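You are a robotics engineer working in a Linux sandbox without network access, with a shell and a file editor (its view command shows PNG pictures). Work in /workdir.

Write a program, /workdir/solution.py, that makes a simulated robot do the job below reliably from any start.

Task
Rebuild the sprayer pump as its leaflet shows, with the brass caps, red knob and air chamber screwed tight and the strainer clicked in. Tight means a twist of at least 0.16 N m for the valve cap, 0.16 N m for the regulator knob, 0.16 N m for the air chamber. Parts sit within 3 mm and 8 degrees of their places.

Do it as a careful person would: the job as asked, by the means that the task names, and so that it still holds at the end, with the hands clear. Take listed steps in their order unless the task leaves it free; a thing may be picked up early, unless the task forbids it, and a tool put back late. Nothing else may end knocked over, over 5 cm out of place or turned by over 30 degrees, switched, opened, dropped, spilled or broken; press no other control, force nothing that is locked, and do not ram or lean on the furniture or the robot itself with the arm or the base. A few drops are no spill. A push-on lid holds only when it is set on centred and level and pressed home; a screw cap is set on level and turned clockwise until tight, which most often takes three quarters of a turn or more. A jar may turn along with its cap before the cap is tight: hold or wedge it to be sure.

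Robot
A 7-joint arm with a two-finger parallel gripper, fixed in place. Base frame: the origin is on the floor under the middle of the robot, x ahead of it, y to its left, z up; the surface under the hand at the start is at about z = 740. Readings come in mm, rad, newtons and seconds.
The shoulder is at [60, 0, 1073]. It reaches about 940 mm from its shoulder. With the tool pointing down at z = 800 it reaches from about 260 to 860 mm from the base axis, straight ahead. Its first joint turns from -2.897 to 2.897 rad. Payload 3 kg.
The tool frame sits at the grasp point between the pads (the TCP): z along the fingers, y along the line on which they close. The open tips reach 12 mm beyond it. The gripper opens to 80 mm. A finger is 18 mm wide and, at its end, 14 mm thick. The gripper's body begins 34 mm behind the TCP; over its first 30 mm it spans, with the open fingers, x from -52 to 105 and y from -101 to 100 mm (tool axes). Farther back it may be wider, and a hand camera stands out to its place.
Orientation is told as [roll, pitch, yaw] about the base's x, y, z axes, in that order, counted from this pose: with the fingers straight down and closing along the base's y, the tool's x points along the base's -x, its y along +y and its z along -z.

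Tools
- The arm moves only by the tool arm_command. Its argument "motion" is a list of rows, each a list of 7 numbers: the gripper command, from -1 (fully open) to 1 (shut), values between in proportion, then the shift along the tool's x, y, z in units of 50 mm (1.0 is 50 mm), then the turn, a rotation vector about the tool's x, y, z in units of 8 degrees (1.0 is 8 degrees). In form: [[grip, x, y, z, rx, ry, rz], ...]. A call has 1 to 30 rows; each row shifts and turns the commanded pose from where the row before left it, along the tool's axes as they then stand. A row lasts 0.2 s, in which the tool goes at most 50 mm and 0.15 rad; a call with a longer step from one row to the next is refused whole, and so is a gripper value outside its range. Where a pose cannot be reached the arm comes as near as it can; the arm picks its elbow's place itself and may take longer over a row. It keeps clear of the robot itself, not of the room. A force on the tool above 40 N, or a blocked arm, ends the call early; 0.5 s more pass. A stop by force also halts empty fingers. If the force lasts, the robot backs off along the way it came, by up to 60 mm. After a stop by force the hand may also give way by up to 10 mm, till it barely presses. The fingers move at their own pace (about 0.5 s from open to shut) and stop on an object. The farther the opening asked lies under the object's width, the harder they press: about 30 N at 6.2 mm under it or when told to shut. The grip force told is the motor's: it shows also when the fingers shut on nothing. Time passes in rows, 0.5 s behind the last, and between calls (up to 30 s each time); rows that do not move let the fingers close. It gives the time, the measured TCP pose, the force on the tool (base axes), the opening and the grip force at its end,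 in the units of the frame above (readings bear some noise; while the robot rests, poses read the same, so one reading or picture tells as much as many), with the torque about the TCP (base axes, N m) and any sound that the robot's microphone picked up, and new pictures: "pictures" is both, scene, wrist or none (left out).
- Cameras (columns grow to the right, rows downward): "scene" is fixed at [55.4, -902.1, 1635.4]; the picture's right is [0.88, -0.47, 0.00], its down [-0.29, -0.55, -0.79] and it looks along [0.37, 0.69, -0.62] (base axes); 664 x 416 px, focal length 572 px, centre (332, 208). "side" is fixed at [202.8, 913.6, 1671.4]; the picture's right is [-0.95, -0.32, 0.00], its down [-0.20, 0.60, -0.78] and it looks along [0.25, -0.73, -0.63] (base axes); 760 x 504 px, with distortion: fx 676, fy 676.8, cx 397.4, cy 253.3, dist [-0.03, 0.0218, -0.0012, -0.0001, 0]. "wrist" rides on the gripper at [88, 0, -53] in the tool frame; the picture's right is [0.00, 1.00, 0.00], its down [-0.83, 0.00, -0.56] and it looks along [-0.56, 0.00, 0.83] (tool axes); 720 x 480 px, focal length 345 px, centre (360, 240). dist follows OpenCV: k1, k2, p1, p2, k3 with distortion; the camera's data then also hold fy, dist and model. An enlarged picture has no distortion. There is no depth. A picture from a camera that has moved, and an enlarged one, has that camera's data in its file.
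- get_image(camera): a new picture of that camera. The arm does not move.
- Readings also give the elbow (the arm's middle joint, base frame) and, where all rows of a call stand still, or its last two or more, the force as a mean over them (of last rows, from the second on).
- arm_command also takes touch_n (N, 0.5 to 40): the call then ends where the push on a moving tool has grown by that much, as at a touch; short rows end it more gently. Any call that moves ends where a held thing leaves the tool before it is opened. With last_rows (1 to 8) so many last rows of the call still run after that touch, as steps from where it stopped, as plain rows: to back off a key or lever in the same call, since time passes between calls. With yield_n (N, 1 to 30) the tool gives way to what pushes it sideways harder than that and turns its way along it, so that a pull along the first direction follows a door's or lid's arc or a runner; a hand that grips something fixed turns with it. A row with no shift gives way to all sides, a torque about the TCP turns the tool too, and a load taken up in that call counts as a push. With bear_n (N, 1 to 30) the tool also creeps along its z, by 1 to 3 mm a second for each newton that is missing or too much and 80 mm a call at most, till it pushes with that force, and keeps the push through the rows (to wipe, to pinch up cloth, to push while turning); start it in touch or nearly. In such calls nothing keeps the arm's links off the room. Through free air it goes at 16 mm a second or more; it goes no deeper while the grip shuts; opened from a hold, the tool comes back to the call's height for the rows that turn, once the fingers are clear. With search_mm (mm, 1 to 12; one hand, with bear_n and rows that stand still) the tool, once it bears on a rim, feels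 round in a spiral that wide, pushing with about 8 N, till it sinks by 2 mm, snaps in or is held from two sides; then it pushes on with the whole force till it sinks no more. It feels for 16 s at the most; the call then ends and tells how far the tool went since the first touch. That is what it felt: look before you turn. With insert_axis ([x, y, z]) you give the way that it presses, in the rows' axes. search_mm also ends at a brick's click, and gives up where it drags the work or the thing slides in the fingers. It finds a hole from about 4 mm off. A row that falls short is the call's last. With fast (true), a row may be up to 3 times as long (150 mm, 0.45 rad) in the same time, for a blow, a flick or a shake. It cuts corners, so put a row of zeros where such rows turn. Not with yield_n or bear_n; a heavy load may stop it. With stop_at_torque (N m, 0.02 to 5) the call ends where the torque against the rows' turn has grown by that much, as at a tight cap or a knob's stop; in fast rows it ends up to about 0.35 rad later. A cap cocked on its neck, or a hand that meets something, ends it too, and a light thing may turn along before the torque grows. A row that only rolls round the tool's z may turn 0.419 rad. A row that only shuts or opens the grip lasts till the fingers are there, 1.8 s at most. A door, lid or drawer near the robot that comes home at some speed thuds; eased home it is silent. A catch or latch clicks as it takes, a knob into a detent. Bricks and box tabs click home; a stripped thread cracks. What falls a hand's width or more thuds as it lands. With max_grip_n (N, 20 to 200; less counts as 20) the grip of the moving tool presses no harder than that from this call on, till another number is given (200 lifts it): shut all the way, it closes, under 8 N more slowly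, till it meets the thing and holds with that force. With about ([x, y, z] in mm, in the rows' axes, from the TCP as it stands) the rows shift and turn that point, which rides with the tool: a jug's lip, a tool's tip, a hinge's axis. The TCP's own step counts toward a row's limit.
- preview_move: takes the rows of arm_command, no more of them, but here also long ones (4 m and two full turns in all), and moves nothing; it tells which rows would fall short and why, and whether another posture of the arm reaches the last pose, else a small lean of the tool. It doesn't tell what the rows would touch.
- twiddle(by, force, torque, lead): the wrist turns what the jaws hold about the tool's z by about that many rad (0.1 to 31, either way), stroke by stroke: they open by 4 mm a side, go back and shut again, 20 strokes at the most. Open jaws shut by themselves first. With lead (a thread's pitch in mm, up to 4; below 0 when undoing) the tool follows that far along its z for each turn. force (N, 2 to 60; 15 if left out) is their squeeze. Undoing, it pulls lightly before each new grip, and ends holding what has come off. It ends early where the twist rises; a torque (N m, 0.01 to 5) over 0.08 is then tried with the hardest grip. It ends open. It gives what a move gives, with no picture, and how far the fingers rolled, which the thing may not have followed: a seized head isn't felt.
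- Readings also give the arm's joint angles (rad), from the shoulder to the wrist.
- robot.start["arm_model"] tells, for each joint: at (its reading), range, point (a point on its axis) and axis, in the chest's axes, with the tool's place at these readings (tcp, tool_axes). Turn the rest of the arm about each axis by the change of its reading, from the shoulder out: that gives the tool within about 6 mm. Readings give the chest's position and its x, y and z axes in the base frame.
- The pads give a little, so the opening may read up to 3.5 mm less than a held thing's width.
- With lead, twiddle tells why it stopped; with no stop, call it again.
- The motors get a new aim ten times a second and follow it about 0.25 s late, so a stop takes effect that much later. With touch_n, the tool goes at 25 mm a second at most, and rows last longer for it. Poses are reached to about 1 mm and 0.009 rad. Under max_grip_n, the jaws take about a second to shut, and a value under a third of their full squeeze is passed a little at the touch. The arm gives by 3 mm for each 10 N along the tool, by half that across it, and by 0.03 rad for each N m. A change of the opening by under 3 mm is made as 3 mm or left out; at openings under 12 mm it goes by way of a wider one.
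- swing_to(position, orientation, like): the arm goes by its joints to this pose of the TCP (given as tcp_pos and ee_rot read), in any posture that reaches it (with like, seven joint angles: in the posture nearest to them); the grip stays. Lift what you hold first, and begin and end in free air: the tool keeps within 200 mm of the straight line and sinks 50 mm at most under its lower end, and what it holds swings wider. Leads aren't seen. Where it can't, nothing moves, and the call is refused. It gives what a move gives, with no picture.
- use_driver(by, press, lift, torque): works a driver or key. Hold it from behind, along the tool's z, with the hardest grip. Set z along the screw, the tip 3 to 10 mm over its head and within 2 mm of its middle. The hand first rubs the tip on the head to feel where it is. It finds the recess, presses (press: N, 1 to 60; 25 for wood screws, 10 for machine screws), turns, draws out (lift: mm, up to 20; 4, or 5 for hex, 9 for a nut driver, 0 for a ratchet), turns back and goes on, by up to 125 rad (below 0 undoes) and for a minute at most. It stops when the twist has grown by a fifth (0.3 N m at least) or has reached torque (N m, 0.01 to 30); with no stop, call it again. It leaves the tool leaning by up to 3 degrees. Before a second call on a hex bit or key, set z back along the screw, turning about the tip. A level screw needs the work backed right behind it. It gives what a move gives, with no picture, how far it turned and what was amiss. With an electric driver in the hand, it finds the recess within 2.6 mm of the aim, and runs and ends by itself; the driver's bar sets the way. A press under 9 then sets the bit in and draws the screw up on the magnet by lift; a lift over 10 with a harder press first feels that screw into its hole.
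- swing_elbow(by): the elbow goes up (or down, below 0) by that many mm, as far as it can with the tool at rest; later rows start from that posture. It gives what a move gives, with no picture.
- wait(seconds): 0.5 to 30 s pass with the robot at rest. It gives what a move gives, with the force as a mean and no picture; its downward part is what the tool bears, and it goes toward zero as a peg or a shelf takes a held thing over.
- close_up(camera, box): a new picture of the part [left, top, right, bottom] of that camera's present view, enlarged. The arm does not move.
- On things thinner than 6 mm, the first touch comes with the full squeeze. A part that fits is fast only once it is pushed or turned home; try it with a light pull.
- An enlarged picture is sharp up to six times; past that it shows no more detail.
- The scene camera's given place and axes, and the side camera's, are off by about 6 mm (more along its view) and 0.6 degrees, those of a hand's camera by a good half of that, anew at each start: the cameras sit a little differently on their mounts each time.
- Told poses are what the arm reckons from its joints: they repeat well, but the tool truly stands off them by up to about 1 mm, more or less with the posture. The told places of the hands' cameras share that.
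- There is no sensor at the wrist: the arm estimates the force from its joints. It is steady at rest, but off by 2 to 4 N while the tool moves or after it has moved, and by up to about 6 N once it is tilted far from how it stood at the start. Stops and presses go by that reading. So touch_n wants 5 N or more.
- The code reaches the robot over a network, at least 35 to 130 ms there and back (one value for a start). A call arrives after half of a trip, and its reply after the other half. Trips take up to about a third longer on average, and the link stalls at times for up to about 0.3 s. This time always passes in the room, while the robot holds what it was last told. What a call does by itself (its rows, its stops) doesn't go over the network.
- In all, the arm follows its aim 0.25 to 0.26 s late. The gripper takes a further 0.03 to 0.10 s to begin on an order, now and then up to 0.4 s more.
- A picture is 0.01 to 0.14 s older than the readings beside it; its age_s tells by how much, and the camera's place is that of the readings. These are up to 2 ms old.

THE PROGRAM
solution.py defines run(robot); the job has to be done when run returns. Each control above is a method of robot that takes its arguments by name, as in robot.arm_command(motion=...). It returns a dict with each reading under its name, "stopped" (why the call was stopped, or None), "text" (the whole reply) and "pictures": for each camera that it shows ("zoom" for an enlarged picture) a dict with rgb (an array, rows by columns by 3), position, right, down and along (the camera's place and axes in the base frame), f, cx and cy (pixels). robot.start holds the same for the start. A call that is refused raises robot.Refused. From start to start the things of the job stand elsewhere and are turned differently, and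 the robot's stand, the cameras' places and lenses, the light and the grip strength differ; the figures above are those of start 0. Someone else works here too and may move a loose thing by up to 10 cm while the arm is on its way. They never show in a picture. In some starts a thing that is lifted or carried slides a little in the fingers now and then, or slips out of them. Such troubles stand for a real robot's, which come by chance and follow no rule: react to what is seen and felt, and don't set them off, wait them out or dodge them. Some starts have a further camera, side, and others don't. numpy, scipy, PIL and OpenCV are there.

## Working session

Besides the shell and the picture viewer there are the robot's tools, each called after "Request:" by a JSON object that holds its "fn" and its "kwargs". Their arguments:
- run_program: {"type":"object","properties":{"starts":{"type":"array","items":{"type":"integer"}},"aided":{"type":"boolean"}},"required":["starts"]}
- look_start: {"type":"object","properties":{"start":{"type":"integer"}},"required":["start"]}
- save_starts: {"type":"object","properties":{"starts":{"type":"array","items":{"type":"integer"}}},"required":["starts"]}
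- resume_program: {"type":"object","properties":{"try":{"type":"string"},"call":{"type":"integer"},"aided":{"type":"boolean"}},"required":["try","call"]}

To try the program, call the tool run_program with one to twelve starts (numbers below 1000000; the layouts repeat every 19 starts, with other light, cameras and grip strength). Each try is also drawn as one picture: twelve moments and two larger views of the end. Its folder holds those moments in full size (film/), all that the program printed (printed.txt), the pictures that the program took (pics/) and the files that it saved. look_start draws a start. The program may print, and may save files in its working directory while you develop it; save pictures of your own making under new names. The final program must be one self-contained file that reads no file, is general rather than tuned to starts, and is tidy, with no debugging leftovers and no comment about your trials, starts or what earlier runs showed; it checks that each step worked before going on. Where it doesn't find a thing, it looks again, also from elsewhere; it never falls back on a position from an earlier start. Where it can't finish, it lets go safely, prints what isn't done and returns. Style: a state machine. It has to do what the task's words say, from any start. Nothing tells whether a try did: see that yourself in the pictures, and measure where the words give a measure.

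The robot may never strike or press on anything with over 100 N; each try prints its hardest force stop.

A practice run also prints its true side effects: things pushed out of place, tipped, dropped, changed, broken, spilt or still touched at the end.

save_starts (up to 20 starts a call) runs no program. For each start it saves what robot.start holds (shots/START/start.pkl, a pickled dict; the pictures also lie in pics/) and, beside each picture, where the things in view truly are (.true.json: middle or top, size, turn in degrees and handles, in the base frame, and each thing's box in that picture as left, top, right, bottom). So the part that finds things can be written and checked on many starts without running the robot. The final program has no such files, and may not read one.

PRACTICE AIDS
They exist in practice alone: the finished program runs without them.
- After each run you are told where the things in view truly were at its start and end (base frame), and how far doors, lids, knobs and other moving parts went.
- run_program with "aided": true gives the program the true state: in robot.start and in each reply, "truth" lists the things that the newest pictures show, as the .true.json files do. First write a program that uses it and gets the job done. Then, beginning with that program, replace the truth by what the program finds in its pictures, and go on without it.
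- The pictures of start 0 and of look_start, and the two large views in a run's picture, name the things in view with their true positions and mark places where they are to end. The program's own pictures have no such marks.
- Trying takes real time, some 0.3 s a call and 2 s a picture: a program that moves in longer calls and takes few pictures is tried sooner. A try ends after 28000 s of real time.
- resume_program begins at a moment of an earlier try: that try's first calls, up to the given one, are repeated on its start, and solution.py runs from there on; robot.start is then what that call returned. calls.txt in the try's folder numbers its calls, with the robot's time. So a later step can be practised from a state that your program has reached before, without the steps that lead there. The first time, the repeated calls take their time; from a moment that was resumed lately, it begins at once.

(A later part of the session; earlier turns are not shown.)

```bash
cd /workdir && wc -l src/*.py && cat build.sh
```

```text
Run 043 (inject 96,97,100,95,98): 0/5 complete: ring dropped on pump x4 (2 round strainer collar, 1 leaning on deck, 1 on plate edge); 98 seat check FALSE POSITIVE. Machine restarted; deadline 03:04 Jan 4
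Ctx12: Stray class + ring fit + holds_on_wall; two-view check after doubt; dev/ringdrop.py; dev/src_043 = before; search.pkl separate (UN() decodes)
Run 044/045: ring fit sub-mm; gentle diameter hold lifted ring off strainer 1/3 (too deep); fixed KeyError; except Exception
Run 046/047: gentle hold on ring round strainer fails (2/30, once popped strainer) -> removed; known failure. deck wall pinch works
    96 src/10_core.py
   242 src/20_arm.py
    82 src/30_view.py
   142 src/35_parts.py
   122 src/40_pump.py
   329 src/45_station.py
   145 src/50_bench.py
   106 src/55_stray.py
   360 src/60_plan.py
   715 src/70_job.py
  2339 total
#!/bin/bash
# with snippets: dev build; without: the clean program (notes stripped)
cd /workdir; cat src/*.py > dev/lib.py
if [ $# -gt 0 ]; then cat dev/lib.py "$@" > solution.py; else python - <<'PY'
import re
s=open('dev/lib.py').read()
s=s.replace('\n    def note(self, *what):\n        pass\n','')
s=re.sub(r'(?m)^ +self\.note\(.*\)\n','',s)
open('solution.py','w').write(s)
PY
fi
```

```bash
cd /workdir && ./build.sh && wc solution.py && awk 'length>120' solution.py | head; python -c "import solution"; python -m pyflakes solution.py 2>&1 | head; cat src/70_job.py | sed -n 1,360p
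```

```text
  2316  14131 118935 solution.py
python3.13: No module named pyflakes

# ------------------------------------------------------------------------------------- the job

VALVES = ("valve 1", "valve 2", "valve 3")
STEPS = ([(kind, port) for kind in (SEAT, BALL) for port in (*VALVES, "regulator")]
         + [(kind, port) for kind in (CAGE, CAP) for port in VALVES]
         + [(PLUNGER, "regulator"), (SPRING, "regulator"), (KNOB, "regulator"), (STRAINER, "inlet"),
            (RING, "chamber"), (CHAMBER, "chamber")])
# The height of each kind's foot over the table once it is fitted.
HOME = {SEAT: 22.2, BALL: 28.3, CAGE: 31.2, CAP: 35.0, PLUNGER: 43.8, SPRING: 54.3, KNOB: 42.0, STRAINER: 26.1,
        RING: 35.3, CHAMBER: 39.0}
# The height of the foot at which the hand stops, for the kinds that are then turned or pressed home.
SET_ON = {CAP: 40.0, KNOB: 48.0, CHAMBER: 44.3, STRAINER: 27.3}
SCREWED = (CAP, KNOB, CHAMBER)
DROPPED = (SEAT, BALL, CAGE, RING)      # these are let go with the fingertips on the port's rim
# What a sunken part shows once it is home: circles that have or lack a colour.
# Each is (colour, least likeness, height, radius, whether it has the colour).
MARKS = {SEAT: (("blue", 0.0, 9.0, 8.5, True), ("blue", 0.3, 9.0, 13.5, False), ("blue", 0.7, 4.5, 2.0, False)),
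         BALL: (("blue", 0.0, 2.9, 6.7, False),),
         RING: (("black", -0.95, 3.0, 17.5, True), ("black", 0.0, 11.7, 13.0, False))}
SEATED = 2.0            # a held part that stays higher than this over its place has met something
LEAD = 2.0              # the pitch of the threads
STROKE = (-1.5, 1.0)    # the last joint's angles between which the hand turns a part, well clear of its ends
STROKES = 14            # far more than any of the threads takes
TWIST = 0.3             # N m; what the threads are tightened to
LEAST_TWIST = 0.2       # N m; what they must then be felt to bear
BOUNCE = 220.0          # a part that is lost nearer than this to the pump's middle may have come to lie on it
PATIENCE = 16           # setbacks in one step before the job is given up
# Camera places (pump's frame), yaws and pitches.
PORT_VIEWS = (((-70.0, 0.0, 200.0), 0.0, 0.0), ((20.0, -75.0, 240.0), 1.5, 0.5), ((-10.0, 0.0, 290.0), 0.0, 0.3),
              ((20.0, 75.0, 240.0), -1.5, 0.5))
TABLE_VIEWS = ([((-5.0, y, 330.0), 0.0, 0.0) for y in (300.0, 20.0, -270.0)]
               + [((-200.0, y, 380.0), 0.0, 0.38) for y in (-270.0, 20.0, 300.0)])
FURTHER_VIEWS = ([((x, y, 260.0), 1.57, 0.45) for x, y in (
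    (-120.0, 330.0), (60.0, 330.0), (60.0, 130.0), (-120.0, 130.0),
    (-120.0, -90.0), (60.0, -90.0), (60.0, -330.0), (-120.0, -330.0))]
    + [((-290.0, y, 300.0), 0.0, 0.58) for y in (-400.0, -130.0, 150.0)])


class State(Enum):
    FIND_PUMP = auto()      # locates the pump and calibrates the hand camera on its ports
    SURVEY = auto()         # looks the table over for the loose parts
    CHOOSE = auto()         # picks out the part to take next
    EXAMINE = auto()        # measures it from close by
    PICK = auto()           # takes it
    PUT_DOWN = auto()       # stands it up, or puts it where it is easier to get at
    INSERT = auto()         # brings it to its port
    SCREW = auto()          # turns it tight
    PRESS = auto()          # pushes it till it clicks
    CHECK = auto()          # makes sure that it is home
    NUDGE = auto()          # helps a seat or the ring down if it has stuck on the way
    TAKE_OFF = auto()       # takes any other part off again if it is not home
    SEARCH = auto()         # looks for a part that has fallen on the pump
    DRAG = auto()           # draws it out of a nook
    RESCUE = auto()         # takes it from there
    RECOVER = auto()        # gets the hand clear after a setback
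    LEAVE = auto()          # lets go and goes up
    END = auto()


class Job:
    """The state machine: each state is a method that gives the next state."""

    def __init__(self, robot):
        self.robot, self.arm, self.kinematics = robot, Arm(robot), Kinematics(robot.start)
        self.mount, self.cast = np.zeros(6), View(robot.start["pictures"]["wrist"]).colour_cast()
        self.bench = self.planner = None
        self.calibrated = self.surveyed = False
        self.first_looks = []               # poses round the pump, with what they showed before any part was touched
        self.todo, self.setbacks = list(STEPS), 0
        self.part = self.grasp = None       # the part in question and how it is taken
        self.out_of_turn = False            # whether it is only moved, before its own step is due
        self.doubted = None                 # where it stood when it last seemed to have been moved
        self.held = None                    # the same part in the tool's frame, while it is in the hand
        self.at_port = False                # whether it may have been left at its port
        self.fast = False                   # whether it has been felt to be tight, or heard to click
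        self.lost_at = None                 # where to look first for a part that has gone
        self.tried = []                     # the yaws at which the hand has tried to rescue it

    def run(self):
        state = State.FIND_PUMP
        while state is not State.END:
            try:
                state = getattr(self, state.name.lower())()
            except Exception as trouble:    # whatever went wrong, the hand must still be got clear
                print(f"{state.name.lower()}: {trouble}")
                self.arm.take_stock()
                self.setbacks += 1
                state = State.END if state is State.LEAVE else State.RECOVER
            if self.setbacks > PATIENCE and state not in (State.LEAVE, State.END):
                state = State.LEAVE
        for kind, port in self.todo:
            print(f"not done: the {kind.name} at the {port} port")

    # ---- looking and moving

    def picture(self):
        return View(self.robot.get_image(camera="wrist")["pictures"]["wrist"], self.mount, self.cast)

    def zoom(self, points, margin=0.0):
        """An enlarged picture of some points and what lies within a margin round them."""
        eye = self.arm.pos + self.arm.axes @ (CAMERA_AT + CAMERA_AXES @ self.mount[:3])
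        seen = (points - eye) @ self.arm.axes @ CAMERA_AXES
        wide = self.robot.start["pictures"]["wrist"]
        pixels = (wide["cx"], wide["cy"]) + wide["f"] * seen[:, :2] / seen[:, 2:]
        pad, size = wide["f"] * margin / seen[:, 2].mean(), np.array(np.shape(wide["rgb"])[1::-1])
        low = np.clip(pixels.min(axis=0) - pad, 0, size - 40)
        high = np.clip(pixels.max(axis=0) + pad, low + 40, size)
        reply = self.robot.close_up(camera="wrist", box=[int(v) for v in (*low, *high)])
        return View(reply["pictures"]["zoom"], self.mount, self.cast)

    def sight_of(self, part, margin):
        return self.bench.sight(self.zoom(part.points(), margin), self.arm.opening)

    def travel(self, goal, opening=None, rest=2):
        """Goes to a pose over everything in the way."""
        arm = self.arm
        widest = max(arm.opening, opening or 0.0)
        poses = self.planner.route(arm.aim, goal, widest, self.held)
        if poses is None:
            self.withdraw()
            poses = self.planner.route(arm.aim, goal, widest, self.held)
        if poses is None:
            raise Trouble("there is no free way")
        step = 45.0 if self.held is None else 30.0
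        if poses[0][2] > arm.aim[2] + 1.0:
            arm.follow(poses[0], step=20.0)
        arm.width = arm.width if opening is None else opening
        if poses[-1][2] > goal[2] + 1.0:
            arm.follow(*poses, step=step, rest=1)
            arm.follow(goal, step=15.0, rest=rest)
        else:
            arm.follow(*poses, goal, step=step, rest=rest)

    def withdraw(self):
        """Goes up and swings the arm into an easy posture."""
        arm = self.arm
        arm.rise(max(TABLE_Z + 210.0 - arm.aim[2], 1.0), step=20.0)
        arm.aim = make_pose(level(bearing(arm.pos)) * 500.0 + UP * (TABLE_Z + 260.0), bearing(arm.pos))
        arm.anchor(self.kinematics.solve(arm.aim))

    def look_at(self, spot, height, yaw=None):
        """Takes the camera over a spot, and there lets the arm regain its usual posture.

        After a setback it stands off to one side or another, since a glare may have spoilt the last look.
        """
        arm = self.arm
        yaw = bearing(spot) + np.clip(arm.aim[3] - bearing(spot), -1.6, 3.2) if yaw is None else yaw
        off = level(2.4 * self.setbacks / 0.5) * 25.0 * (self.setbacks > 1.0)
        self.travel(self.planner.look_pose(spot, yaw, 60.0, height, off), 60.0)
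        posture = self.kinematics.solve(arm.aim)
        if posture is not None and abs(posture - arm.joints).max() > 0.35:
            arm.anchor(posture)

    def hover(self, eye, yaw, pitch):
        """Takes the camera to a place high over the table, drawn in as far as the reach demands."""
        pump = self.bench.pump
        pose = camera_pose(pump.place(eye), pump.heading + yaw, pitch)
        for _ in range(20):
            if self.kinematics.reaches_past(pose, 15.0):
                break
            pose[:3] -= 10.0 * level(bearing(pose))
        self.travel(pose, 80.0)

    def carried(self):
        """The held part, in the base frame."""
        return in_room(self.held, self.arm.pos, self.arm.axes)

    def release(self, width):
        """Lets the held part go and rises clear of it."""
        arm, top = self.arm, self.carried().points()[:, 2].max()
        arm.open(width)
        self.held = None
        arm.rise(max(top + TIP + 8.0 - arm.pos[2], 8.0))

    def fitted_part(self, step=None):
        """The part of a step, by default of the present one, where it is to end."""
        kind, port = step or self.todo[0]
        return Part.resting(kind, self.bench.pump.rim(port), UP, self.bench.pump.origin[2] + HOME[kind])

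    def over_port(self, height, yaw, opening):
        """Brings the empty fingertips to a height over the rim of the present step's port."""
        rim = self.bench.pump.rim(self.todo[0][1])
        self.travel(make_pose(rim + UP * (height + TIP), yaw_at(rim, yaw)), opening)
        return rim

    # ---- finding things

    def find_pump(self):
        arm = self.arm
        arm.rise(max(TABLE_Z + 200.0 - arm.aim[2], 1.0), step=30.0)
        arm.anchor()
        views = [View(self.robot.start["pictures"][camera]) for camera in ("wrist", "scene")]
        if self.setbacks:
            side = (0.0, 0.5, -0.5)[self.setbacks % 3]
            arm.follow(make_pose(at_height(level(side) * 520.0, 1120.0), side), rest=2)
            views = [self.picture(), View(self.robot.get_image(camera="scene")["pictures"]["scene"])]
        _, pump = max(map(spot_pump, views), key=lambda found: found[0])
        if pump is None:
            raise Trouble("the pump is not in sight")
        self.bench = Bench(pump)
        self.planner, views, self.first_looks = Planner(self.kinematics, self.bench), [], []
        for eye, yaw, pitch in PORT_VIEWS:
            self.hover(eye, yaw, pitch)
            views.append(self.zoom(pump.place(corners((-65.0, -105.0, 20.0), (65.0, 105.0, 55.0)))))
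            self.first_looks.append((arm.aim.copy(), self.picture()))
        pump, mount, agree = calibrate(views, pump)
        if agree < 0.7:
            raise Trouble("the pump's ports are not where they seemed")
        for _, view in self.first_looks:
            view.remount(mount)
        self.bench.pump, self.mount, self.calibrated, self.setbacks = pump, mount, True, 0
        return State.SURVEY

    def survey(self):
        """Looks where a part was lost, then over the table, then from other sides, till no part is missing."""
        bench, places = self.bench, TABLE_VIEWS + FURTHER_VIEWS
        if not self.surveyed:
            views = []
            for place in TABLE_VIEWS:
                self.hover(*place)
                views.append(self.picture())
            bench.leaflet = Leaflet.find([Sight(view, 80.0) for view in views[:3]], bench.pump)
            for view in views:
                bench.update(bench.sight(view, 80.0))
            self.surveyed, places = True, FURTHER_VIEWS
        if self.lost_at is not None:
            spot, self.lost_at = at_height(self.lost_at, bench.pump.origin[2]), None
            self.look_at(spot, 280.0)
            bench.update(bench.sight(self.picture(), 60.0))
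            if self.part.kind in bench.missing() and apart(spot, bench.pump.origin) < BOUNCE:
                return State.SEARCH
        for place in places:
            if not bench.missing():
                break
            self.hover(*place)
            bench.update(bench.sight(self.picture(), 80.0))
        return State.CHOOSE

    def choose(self):
        """Takes on the easiest part of the kind that is due, or else one that has to be moved first."""
        if not self.todo:
            return State.LEAVE
        planner, (kind, _) = self.planner, self.todo[0]
        stock = self.bench.stock(kind)
        if not stock and self.bench.surplus() and self.setbacks < 6.0:      # it may have been taken for another kind
            self.grasp, self.part, self.out_of_turn = None, replace(self.bench.surplus()[0], kind=kind), False
            return State.EXAMINE
        if not stock:
            self.bench.refuted, self.at_port = [], True     # it may have fallen into its place
            self.setbacks += 1
            raise Trouble(f"no {kind.name} is in sight")

        def options(parts, shift_only):
            self.out_of_turn = shift_only
            return [(grasp, part) for part in parts if (grasp := planner.grasp(part, shift_only=shift_only))]

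        found = (options(self.walled_in_later(), True) or options(stock, False)
                 or options([blocker for part in stock for blocker in planner.blockers(part)], True))
        if found:
            self.grasp, self.part = max(found, key=lambda o: (o[0].purpose is Purpose.FIT, o[0].merit + o[1].trust))
        else:
            print(f"no {kind.name} seems within reach")
            self.grasp, self.part, self.out_of_turn, planner.thorough = None, stock[0], False, True
            self.setbacks += 1
            if self.setbacks > 2.0 and kind in self.bench.upset:
                return self.lose(self.part.centre)
        return State.EXAMINE

    def walled_in_later(self):
        """The parts of the last steps that the arm could not get at over the tall knob and strainer."""
        if self.setbacks > 3 or (KNOB, "regulator") not in self.todo[1:]:
            return []
        fitted = [self.fitted_part(step) for step in STEPS[:-1]]
        later = Planner(self.kinematics, replace(self.bench, loose=[], fitted=fitted))
        return [part for kind in (STRAINER, CHAMBER) for part in self.bench.stock(kind) if later.grasp(part) is None]

    def examine(self):
        """Looks at the chosen part and its neighbours from close by, and plans the grasp anew."""
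        bench, guess, yaw = self.bench, self.part, self.grasp and self.grasp.pose[3]
        self.look_at(guess.centre, 180.0, yaw)
        bench.update(bench.sight(self.picture(), self.arm.opening))
        sight = self.sight_of(guess, 22.0)
        found = [by_pattern(part, sight, bench.left(CAGE)) for part in find_parts(sight, bench) if overlap(part, guess)]
        found = [part for part in found if part.match > 0.4]
        bench.swap([part for part in bench.loose if overlap(part, guess)])
        if not found:
            print(f"the {guess.kind.name} is not where it was")
            bench.refuted += [guess] if guess.match and guess.trust < CLOSE_TRUST else []
            self.setbacks += 0.5
            return self.lose(guess.centre) if guess.kind in bench.missing() else State.SURVEY
        part = found[0]
        if part.kind in LIES_FROM and not part.lying:
            part.axis = -UP if shows_foot(replace(part, axis=UP), sight.view) else UP
        self.part = replace(part, trust=part.match * 1.5)
        self.note("exam", sight)
        bench.swap([], [self.part])
        if part.kind is not guess.kind:
            self.setbacks += 0.5
            return State.SURVEY
        if part.lying and part.kind in LIES_FROM:
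            self.tell_ends(guess.axis)
        self.grasp = self.planner.grasp(self.part, yaw, self.out_of_turn)
        return State.PICK if self.grasp else State.CHOOSE

    def tell_ends(self, likely):
        """Finds out which end of a lying cage, cap or knob is its top, by a slanting look at one of them."""
        part = self.part
        part.axis = np.copysign(1.0, part.axis @ likely) * part.axis
        for end in (part.axis, -part.axis):
            pose = camera_pose(part.centre + 185.0 * UP + 125.0 * end, yaw_at(part.centre, np.arctan2(*-end[1::-1])))
            if self.planner.can_look_from(pose, 60.0):
                self.travel(pose, 60.0)
                part.axis = -end if shows_foot(replace(part, axis=end), self.zoom(part.points(), 14.0)) else end
                self.note(f"ends {part.axis.round(1)}")
                return

    # ---- handling a part

    def pick(self):
        part = self.part
        self.come_over()
        sight = self.sight_of(part, 12.0)
        self.bench.hide_foreground(sight, part)
        self.note("pre", sight)
        if has_moved(part, sight) and (self.doubted is None or apart(self.doubted, part.centre) > 1.5):
            print(f"the {part.kind.name} seems to have been moved")
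            self.doubted = part.centre
            self.setbacks += 0.5
            return State.EXAMINE
        self.straddle()
        self.lift()
        return State.INSERT if self.grasp.purpose is Purpose.FIT else State.PUT_DOWN

    def come_over(self):
        """Brings the open fingers just over the part."""
        grasp = self.grasp
        clear = self.bench.terrain(4.0).shortfall(placed(hand_points(grasp.opening), grasp.pose))
        above = max(clear, self.part.points()[:, 2].max() - grasp.pose[2] + TIP + 6.0)
        self.travel(raised(grasp.pose, above), grasp.opening)

    def straddle(self):
        """Lowers them round it. For the flat ring they go on till they touch what it lies on."""
        arm = self.arm
        if arm.lower(self.grasp.pose[2] + 2.0, 9.0, 5.0):
            raise Trouble("the fingers have met something")
        arm.rise(-2.0, rest=1)
        arm.settle(self.grasp.pose[:3], 0.4)
        if self.part.kind is RING:
            floor = self.part.bottom + lowest_tip(arm.aim[4])
            if arm.land(floor - 1.5, 6.0) > floor + 2.2:
                raise Trouble("the fingers stand on the ring or on something beside it")
            arm.ease_off()

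    def lift(self):
        arm, part = self.arm, self.part
        if not arm.close(self.grasp.span):
            raise Trouble(f"the fingers hold no {part.kind.name}")
        self.held = in_hand(part, arm.pos, arm.axes)
        if abs(self.held.centre[1]) < RING_WALL / 2:
```

```bash
cd /workdir && cat src/70_job.py | sed -n 360,715p
```

```text
        if abs(self.held.centre[1]) < RING_WALL / 2:
            self.held.centre[1] = 0.0           # the fingers have centred it
        self.bench.swap([part])
        arm.rise(12.0, step=6.0)

    def put_down(self):
        arm = self.arm
        pose = self.planner.put_down(self.held, self.grasp.purpose, arm.aim)
        self.travel(raised(pose, 10.0))
        self.note("down")
        arm.lower(pose[2] - 0.5, 6.0, 1.5)
        part = self.planner.come_to_rest(self.carried(), self.grasp.purpose)
        self.release(self.grasp.opening + 2.0)
        self.setbacks += 0.5
        if not self.part.match:     # it has not been seen how it sat in the fingers
            self.lost_at = part.centre
            return State.SURVEY
        self.bench.swap([], [part])
        return State.CHOOSE

    def insert(self):
        arm, bench, (kind, port) = self.arm, self.bench, self.todo[0]
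        rim, reach = bench.pump.rim(port), self.held.at(0.0)[2]
        tops = [part.at(part.kind.height)[2] for part in bench.fitted if apart(part.centre, rim) < 10.0]
        entry = max([rim[2], *tops])
        foot, opening = bench.pump.origin[2] + SET_ON.get(kind, HOME[kind]), self.grasp.span + 6.0
        if kind in DROPPED:
            foot = max(foot, rim[2] + TIP - reach)
            opening = 16.0 if kind is RING else max(opening, 2.0 * NECK_RADIUS + 5.0)
        pose = self.planner.stance(self.held, at_height(rim, foot), opening, arm.aim[3])
        self.travel(raised(pose, entry - foot + 13.0), rest=1)
        self.note("over")
        if kind in (SEAT, RING):
            pose[:3] -= self.shift_in_hand()
        arm.heard, self.at_port = "", True
        if not arm.lower(pose[2] + entry - foot + 2.0, 9.0, 4.0):
            arm.follow(make_pose(at_height(pose, arm.aim[2]), pose[3]), rest=1)
            arm.settle(raised(pose, entry - foot + 1.5)[:3], 0.25)
        high = arm.land(pose[2] - 2.0) - pose[2]
        self.note(f"in high {high:.1f}")
        if high > SEATED and kind is not RING:
            arm.feel_for_hole(8.0, 5.0)
            high = arm.land(pose[2] - 2.0) - pose[2]
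            self.note(f"felt high {high:.1f} off {(arm.pos - pose[:3])[:2].round(1)}")
            if high > SEATED:
                raise Trouble(f"the {kind.name} does not go in")
        if kind is STRAINER:
            return State.PRESS
        arm.ease_off()
        if kind in SCREWED:
            return State.SCREW
        self.release(opening)
        return State.CHECK

    def shift_in_hand(self):
        """By how much the ring has shifted in the fingers. A seat that has shifted would jam, so it is taken anew."""
        part = self.carried()
        seen, agree = fit_outline(part, [self.sight_of(part, 8.0)], np.eye(3)[:2], spread=2.5)
        shift = seen.centre - part.centre
        self.note(f"shift {(shift @ self.arm.axes)[:2].round(1)} {agree:.2f}")
        if part.kind is RING:
            return shift * (agree > 0.35)
        if (agree < 0.6 or np.linalg.norm(shift) > 1.8) and self.setbacks < 3:
            raise Trouble("the seat has slid in the fingers")
        return np.zeros(3)

    def screw(self):
        arm, part = self.arm, self.carried()
        self.held, arm.span, tight, stops = None, None, False, 0
        for _ in range(STROKES):
            if arm.twiddle(by=float(max(STROKE[1] - arm.joints[6], 0.3)), force=20.0, torque=TWIST, lead=LEAD):
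                tight, stops = arm.feel_twist(LEAST_TWIST), stops + 1
                self.note(f"tight {tight}")
            arm.open(self.grasp.span + 9.0)
            if tight or stops > 2:
                break
            arm.roll_to(STROKE[0])
        arm.rise(part.at(part.kind.height)[2] + TIP + 10.0 - arm.pos[2])
        arm.aim[4] = 0.0
        arm.anchor()
        self.fast = tight
        return State.CHECK

    def press(self):
        arm, start = self.arm, self.arm.aim.copy()
        while "snap" not in arm.heard and arm.force[2] < 31.0 and arm.aim[2] > start[2] - 20.0:
            arm.push(1.5, rest=2)
        self.note(f"pressed {arm.heard}")
        arm.ease_off()
        self.fast = "snap" in arm.heard
        if not self.fast:
            raise Trouble("the strainer has not clicked")
        self.release(self.grasp.span + 6.0)
        return State.CHECK

    def check(self):
        part = self.fitted_part()
        high = self.look_into_port(part) if part.kind in MARKS else self.feel_for_top(part)
        if abs(high) < 2.3 and (self.fast or part.kind not in (*SCREWED, STRAINER)):
            self.bench.fitted.append(part)
            self.todo.pop(0)
            self.setbacks, self.at_port, self.fast, self.planner.thorough, self.tried = 0, False, False, False, []
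            return State.CHOOSE
        self.setbacks += 1
        self.part = replace(part, centre=part.centre + UP * max(high, 0.0))
        print(f"the {part.kind.name} is not {'home' if high > -2.3 else 'at its port'}")
        if high <= -2.3 or part.kind is RING or self.setbacks % 5.0 >= 4.0:
            return self.lose(part.centre)
        return State.NUDGE if part.kind in MARKS else State.TAKE_OFF

    def look_into_port(self, part):
        """By how much a sunken part seems too high: 0 if it is home, far below that if it is not there.

        One that lies on the rim can seem home from one side, so after any doubt it has to from two.
        """
        rim, first, passes = self.bench.pump.rim(self.todo[0][1]), self.arm.aim[3], 0
        slant = 0.47 if part.kind is RING else 10.0 / (rim[2] - self.bench.pump.origin[2] - BORE_FLOOR)
        for turn in (0.0, 1.1, 2.2):
            yaw = yaw_at(rim, first - np.copysign(turn, first - bearing(rim) - YAW_MIDDLE))
            self.travel(camera_pose(rim + 185.0 * (UP - slant * level(yaw)), yaw), 60.0)
            view = self.zoom(part.points(), 22.0)
            shares = mark_shares(part, rim, view)
            self.note(f"check {np.round(shares, 2)} {port_share(part, rim, view):.2f}", view)
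            passes += min(shares) > 0.7
            if passes == (2 if turn or self.setbacks else 1):
                return 0.0
        return rim[2] - part.bottom if part.kind is not BALL and port_share(part, rim, view) > 0.08 else -np.inf

    def feel_for_top(self, part):
        """By how much the top of a part that stands out of its port is too high."""
        arm, top = self.arm, part.at(part.kind.height)
        rim = self.bench.pump.rim(self.todo[0][1])
        if apart(arm.pos, top) > 10.0 or abs(arm.aim[4]) > 0.1:
            self.over_port(top[2] - rim[2] + 25.0, bearing(top), arm.opening)
        arm.width = 0.0
        arm.follow(make_pose(at_height(top, arm.aim[2]), arm.aim[3]), rest=3)
        high = arm.land(top[2] + TIP - 5.0, 6.0) - TIP - top[2]
        self.note(f"touch {high:.1f}")
        arm.rise(15.0)
        arm.anchor()
        return high

    def nudge(self):
        """Centres the ring between the fingers, from two sides, or presses a seat in with them shut."""
        arm, heading = self.arm, self.bench.pump.heading
        if self.part.kind is RING:
            for yaw in (heading - np.pi / 4, heading + np.pi / 4):
                rim = self.over_port(12.0, yaw, 54.0)
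                arm.land(rim[2] + TIP - 7.0)
                arm.open(2.0 * RING.radius - 1.0)
                arm.open(50.0)
                arm.rise(20.0)
        else:
            rim = self.over_port(16.0, heading + 0.8 * (self.setbacks % 3.0 - 1.0), 0.0)
            arm.land(rim[2] + TIP - 1.0, 14.0)
            self.note("poked")
            arm.rise(rim[2] + TIP + 15.0 - arm.aim[2], step=5.0)
            arm.anchor()
        return State.CHECK

    def take_off(self):
        """Takes a part that is not home off its port again."""
        arm, part = self.arm, self.part
        self.grasp = self.planner.at_port(part)
        if self.grasp is None:
            return self.lose(part.centre)
        self.come_over()
        self.straddle()
        if part.kind in SCREWED:
            for _ in range(2):
                if arm.twiddle(by=-31.0, force=30.0, lead=-LEAD):
                    break
            part.centre[2] += arm.pos[2] - self.grasp.pose[2]
        self.lift()
        self.at_port = False
        arm.rise(25.0)
        arm.aim[4] = 0.0
        arm.anchor()
        return State.PUT_DOWN

    # ---- setbacks and the end

    def lose(self, spot):
        """Notes where the part was last known to be; gives the state in which to look for it."""
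        self.lost_at, self.at_port = spot, False
        self.bench.upset.add(self.part.kind)
        return State.SEARCH if self.setbacks > 3.0 and apart(spot, self.bench.pump.origin) < BOUNCE else State.SURVEY

    def search(self):
        bench, kind, views, self.lost_at = self.bench, self.part.kind, [], None
        for pose, _ in self.first_looks:
            self.travel(pose, 80.0)
            views.append(self.picture())
        stray = Stray(kind, [view for _, view in self.first_looks], views, bench)
        cloud = stray.cloud()
        self.note("search", (views, cloud))
        if cloud is None and self.part in bench.loose and self.part.match > 0.6:
            cloud = self.part.points(48)
        if cloud is None:
            return State.SURVEY
        if kind is RING:
            self.part = stray.ring(cloud.mean(axis=0))
            self.note("ringfit")
            if apart(self.part.centre, self.fitted_part().centre) < 9.0:
                return State.NUDGE
            cloud, holds = self.part.rings([(2.0, 15.7), (2.0, 19.7)], 72), holds_on_ring(self.part)
        else:
            self.part = Part.resting(kind, cloud.mean(axis=0), UP, np.percentile(cloud[:, 2], 10.0))
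            holds = holds_across(kind, cloud)
        bench.swap([part for part in bench.loose
                    if part not in bench.others(kind) and apart(part.centre, self.part.centre) < kind.radius + 6.0])
        self.planner.thorough = True
        self.grasp = self.planner.fishing(cloud, holds, self.tried)
        self.note("plan")
        x, y, _ = bench.pump.local(self.part.centre)
        if kind is SEAT and abs(x) < 28.0 and abs(y) < 46.0:
            return State.DRAG
        return State.SURVEY if self.grasp is None else State.RESCUE

    def drag(self):
        """Draws a seat that has sunk among the pipes to where the fingers get round it."""
        arm, pump = self.arm, self.bench.pump
        goal = pump.place((0.0, np.copysign(58.0, pump.local(self.part.centre)[1]), 0.0))
        stance = self.planner.dragging(self.part, goal)
        if stance is None:
            raise Trouble("there is no room for the fingertips on the seat")
        self.setbacks += 1
        self.travel(raised(stance.pose, 45.0), 0.0)
        arm.land(stance.pose[2] - 5.0, 7.0)
        self.note("on top")
        arm.send(arm.rows_through([make_pose(at_height(goal, arm.aim[2]), arm.aim[3])], 2.0), bear_n=7.0)
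        self.note("dragged")
        arm.take_stock()
        arm.rise(45.0)
        arm.anchor()
        return State.SEARCH

    def rescue(self):
        arm, grasp, kind = self.arm, self.grasp, self.part.kind
        self.tried.append(grasp.pose[3])
        self.travel(raised(grasp.pose, 45.0), grasp.opening)
        arm.land(grasp.pose[2] - 5.0, 7.0)
        arm.ease_off()
        self.held = in_hand(self.part, arm.pos, arm.axes)
        self.note(f"landed {arm.pos[2] - grasp.pose[2]:.1f} depth {TIP - self.held.centre[2]:.1f}")
        shoulders = self.held.rings([(0.7 * min(kind.height, 2.0 * kind.radius), RING_WALL * (kind is RING))])
        shoulder = shoulders[np.linalg.norm(shoulders * (3.0, 1.0, 0.0), axis=1).argmin()]
        if shoulder[2] < TIP and arm.seize():       # shutting on its very edge would wedge the fingers
            self.note("seized")
            return State.PUT_DOWN
        print(f"the fingers hold no {kind.name}")
        self.held = None
        self.setbacks += 1
        arm.open(grasp.opening)
        arm.rise(45.0)
        arm.anchor()
        return State.SEARCH if len(self.tried) % 3 else State.SURVEY

    def recover(self):
        arm = self.arm
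        if not self.calibrated:
            return State.FIND_PUMP
        if self.held is not None and arm.holding():
            arm.rise(25.0)
            arm.anchor()
            self.at_port = False
            if self.grasp.purpose is Purpose.FIT or self.setbacks > 3:
                self.grasp.purpose = Purpose.SHIFT
            return State.PUT_DOWN
        spot, lost, self.held = arm.pos, self.held is not None, None
        if lost and self.part.kind is self.todo[0][0] and apart(spot, self.fitted_part().centre) < 45.0:
            self.at_port = True
        arm.open(max(arm.opening + 6.0, 36.0 if self.at_port else 25.0))
        arm.rise(max(self.bench.pump.origin[2] + 130.0 - arm.pos[2], 10.0), step=15.0)
        arm.anchor(self.kinematics.solve(arm.aim))
        if self.at_port:
            return State.CHECK
        upset = self.part is not None and self.part.kind in self.bench.upset
        return self.lose(spot) if lost or upset else State.SURVEY

    def leave(self):
        arm = self.arm
        if arm.holding():
            arm.lower(TABLE_Z + TIP, 6.0, 3.0)
        arm.open(arm.opening + 12.0)
        arm.rise(max(TABLE_Z + 200.0 - arm.pos[2], 10.0), step=20.0)
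        return State.END

    def note(self, *what):
        pass


def has_moved(part, sight):
    """Whether a sight shows that a part is no longer where it was measured."""
    if sight.shown_share(part) < 0.4:
        return False
    seen, agree = fit_resting(part, [sight])
    shifted = apart(seen.centre, part.centre) > 2.5 or seen.axis @ part.axis < 0.99
    return sight.colour_share(part) < 0.45 or (agree > 0.5 and shifted)


def lightness(view):
    return np.log(cv2.GaussianBlur(view.rgb, (0, 0), 1.0).sum(axis=2) + 24.0)


def shows_foot(part, view):
    """Whether the end of a cage, cap or knob that is taken for its top is really its open foot."""
    radii, light = (2.0, 7.0) if part.kind is CAGE else np.arange(12.0, 16.3, 0.25), lightness(view)
    rings = np.array([sample(light, view.project(part.rings([(part.kind.height, radius)], 36))) for radius in radii])
    if part.kind is CAGE:       # its top has a dark spot in the middle
        return np.median(rings[1] - rings[0]) < 0.6
    return np.mean(np.max(rings[4:] - rings[:-4], axis=0) > 0.06) > 0.36    # the foot shows the edge of its thread


def by_pattern(part, sight, cages_left):
    """Measures a lying cage or spring anew. Their outlines are alike, and as long as wide; their patterns are not."""
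    if part.kind not in (CAGE, SPRING) or not part.lying:
        return part
    light, spots = lightness(sight.view), sight.view.on_plane(sight.view.grid(), part.bottom + 18.0)[..., :2]
    inside = np.linalg.norm(spots - part.centre[:2], axis=-1) < 9.0
    _, labels = cv2.connectedComponents((light < np.percentile(light[inside], 75.0) - 0.8).astype(np.uint8))
    for label in np.flatnonzero(np.bincount(labels[inside])[1:] > 20) + 1:
        spreads, axes = np.linalg.eigh(np.cov(spots[labels == label].T))
        width, length = np.sqrt(12.0 * spreads)
        if cages_left and 2.0 < width < 4.2 and 9.8 < length < 12.0:    # a dark window along a cage's axis
            cage, agree = fit_resting(Part.resting(CAGE, part.centre, (*axes[:, 1], 0.0), part.bottom), [sight])
            return replace(cage, match=max(part.match, agree))
    slopes = sum(np.gradient(light, axis=i)[inside, None] * unit(np.gradient(spots, axis=i)[inside]) for i in (0, 1))
    spreads, axes = np.linalg.eigh(np.cov(slopes.T))
    if part.kind is CAGE or spreads[1] < 4.0 * spreads[0]:
        return part
    steel = (sight.like["steel"] > 0.9) & (np.linalg.norm(spots - part.centre[:2], axis=-1) < 17.0)
    middle = np.median(sight.view.on_plane(sight.view.grid()[steel], part.centre[2]), axis=0)
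    return replace(part, centre=middle, axis=np.append(axes[:, 1], 0.0), match=max(part.match, 0.7))  # across its coils


def mark_shares(part, rim, view):
    """For each mark of a part that is home, how much of it a view shows, of what the port's neck leaves to be seen."""
    like, shares = likeness(view), []
    for colour, least, height, radius, wanted in MARKS[part.kind]:
        pixels = view.project(part.rings([(height, radius)], 48))
        crossing = np.linalg.norm(view.on_plane(pixels, rim[2]) - rim, axis=1)
        seen = crossing > min(NECK_RADIUS + 0.5, radius - 1.0) if part.kind is RING else crossing < BORE_RADIUS - 2.5
        shares.append(float(np.mean((sample(like[colour], pixels[seen]) > least) == wanted)))
    return shares


def port_share(part, rim, view):
    """The share of a port's mouth, or for the ring of its surroundings, that has a part's colour."""
    radii = np.arange(12.0, 22.0) if part.kind is RING else np.arange(1.0, 11.0)
    pixels = view.project(rim + np.vstack([circle(32) * radius for radius in radii]))
    return float(np.mean(sample(likeness(view)[part.kind.pieces[0][0]], pixels) > 0.5))


def run(robot):
    Job(robot).run()
```

```bash
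cd /workdir && cp solution.py dev/solution_049.py && rm -rf dev/src_049 && cp -r src dev/src_049 && grep -n "note" solution.py | head; df -h /workdir | tail -1
```

```text
/dev/vda        252G  3.6G   78G   5% /
```

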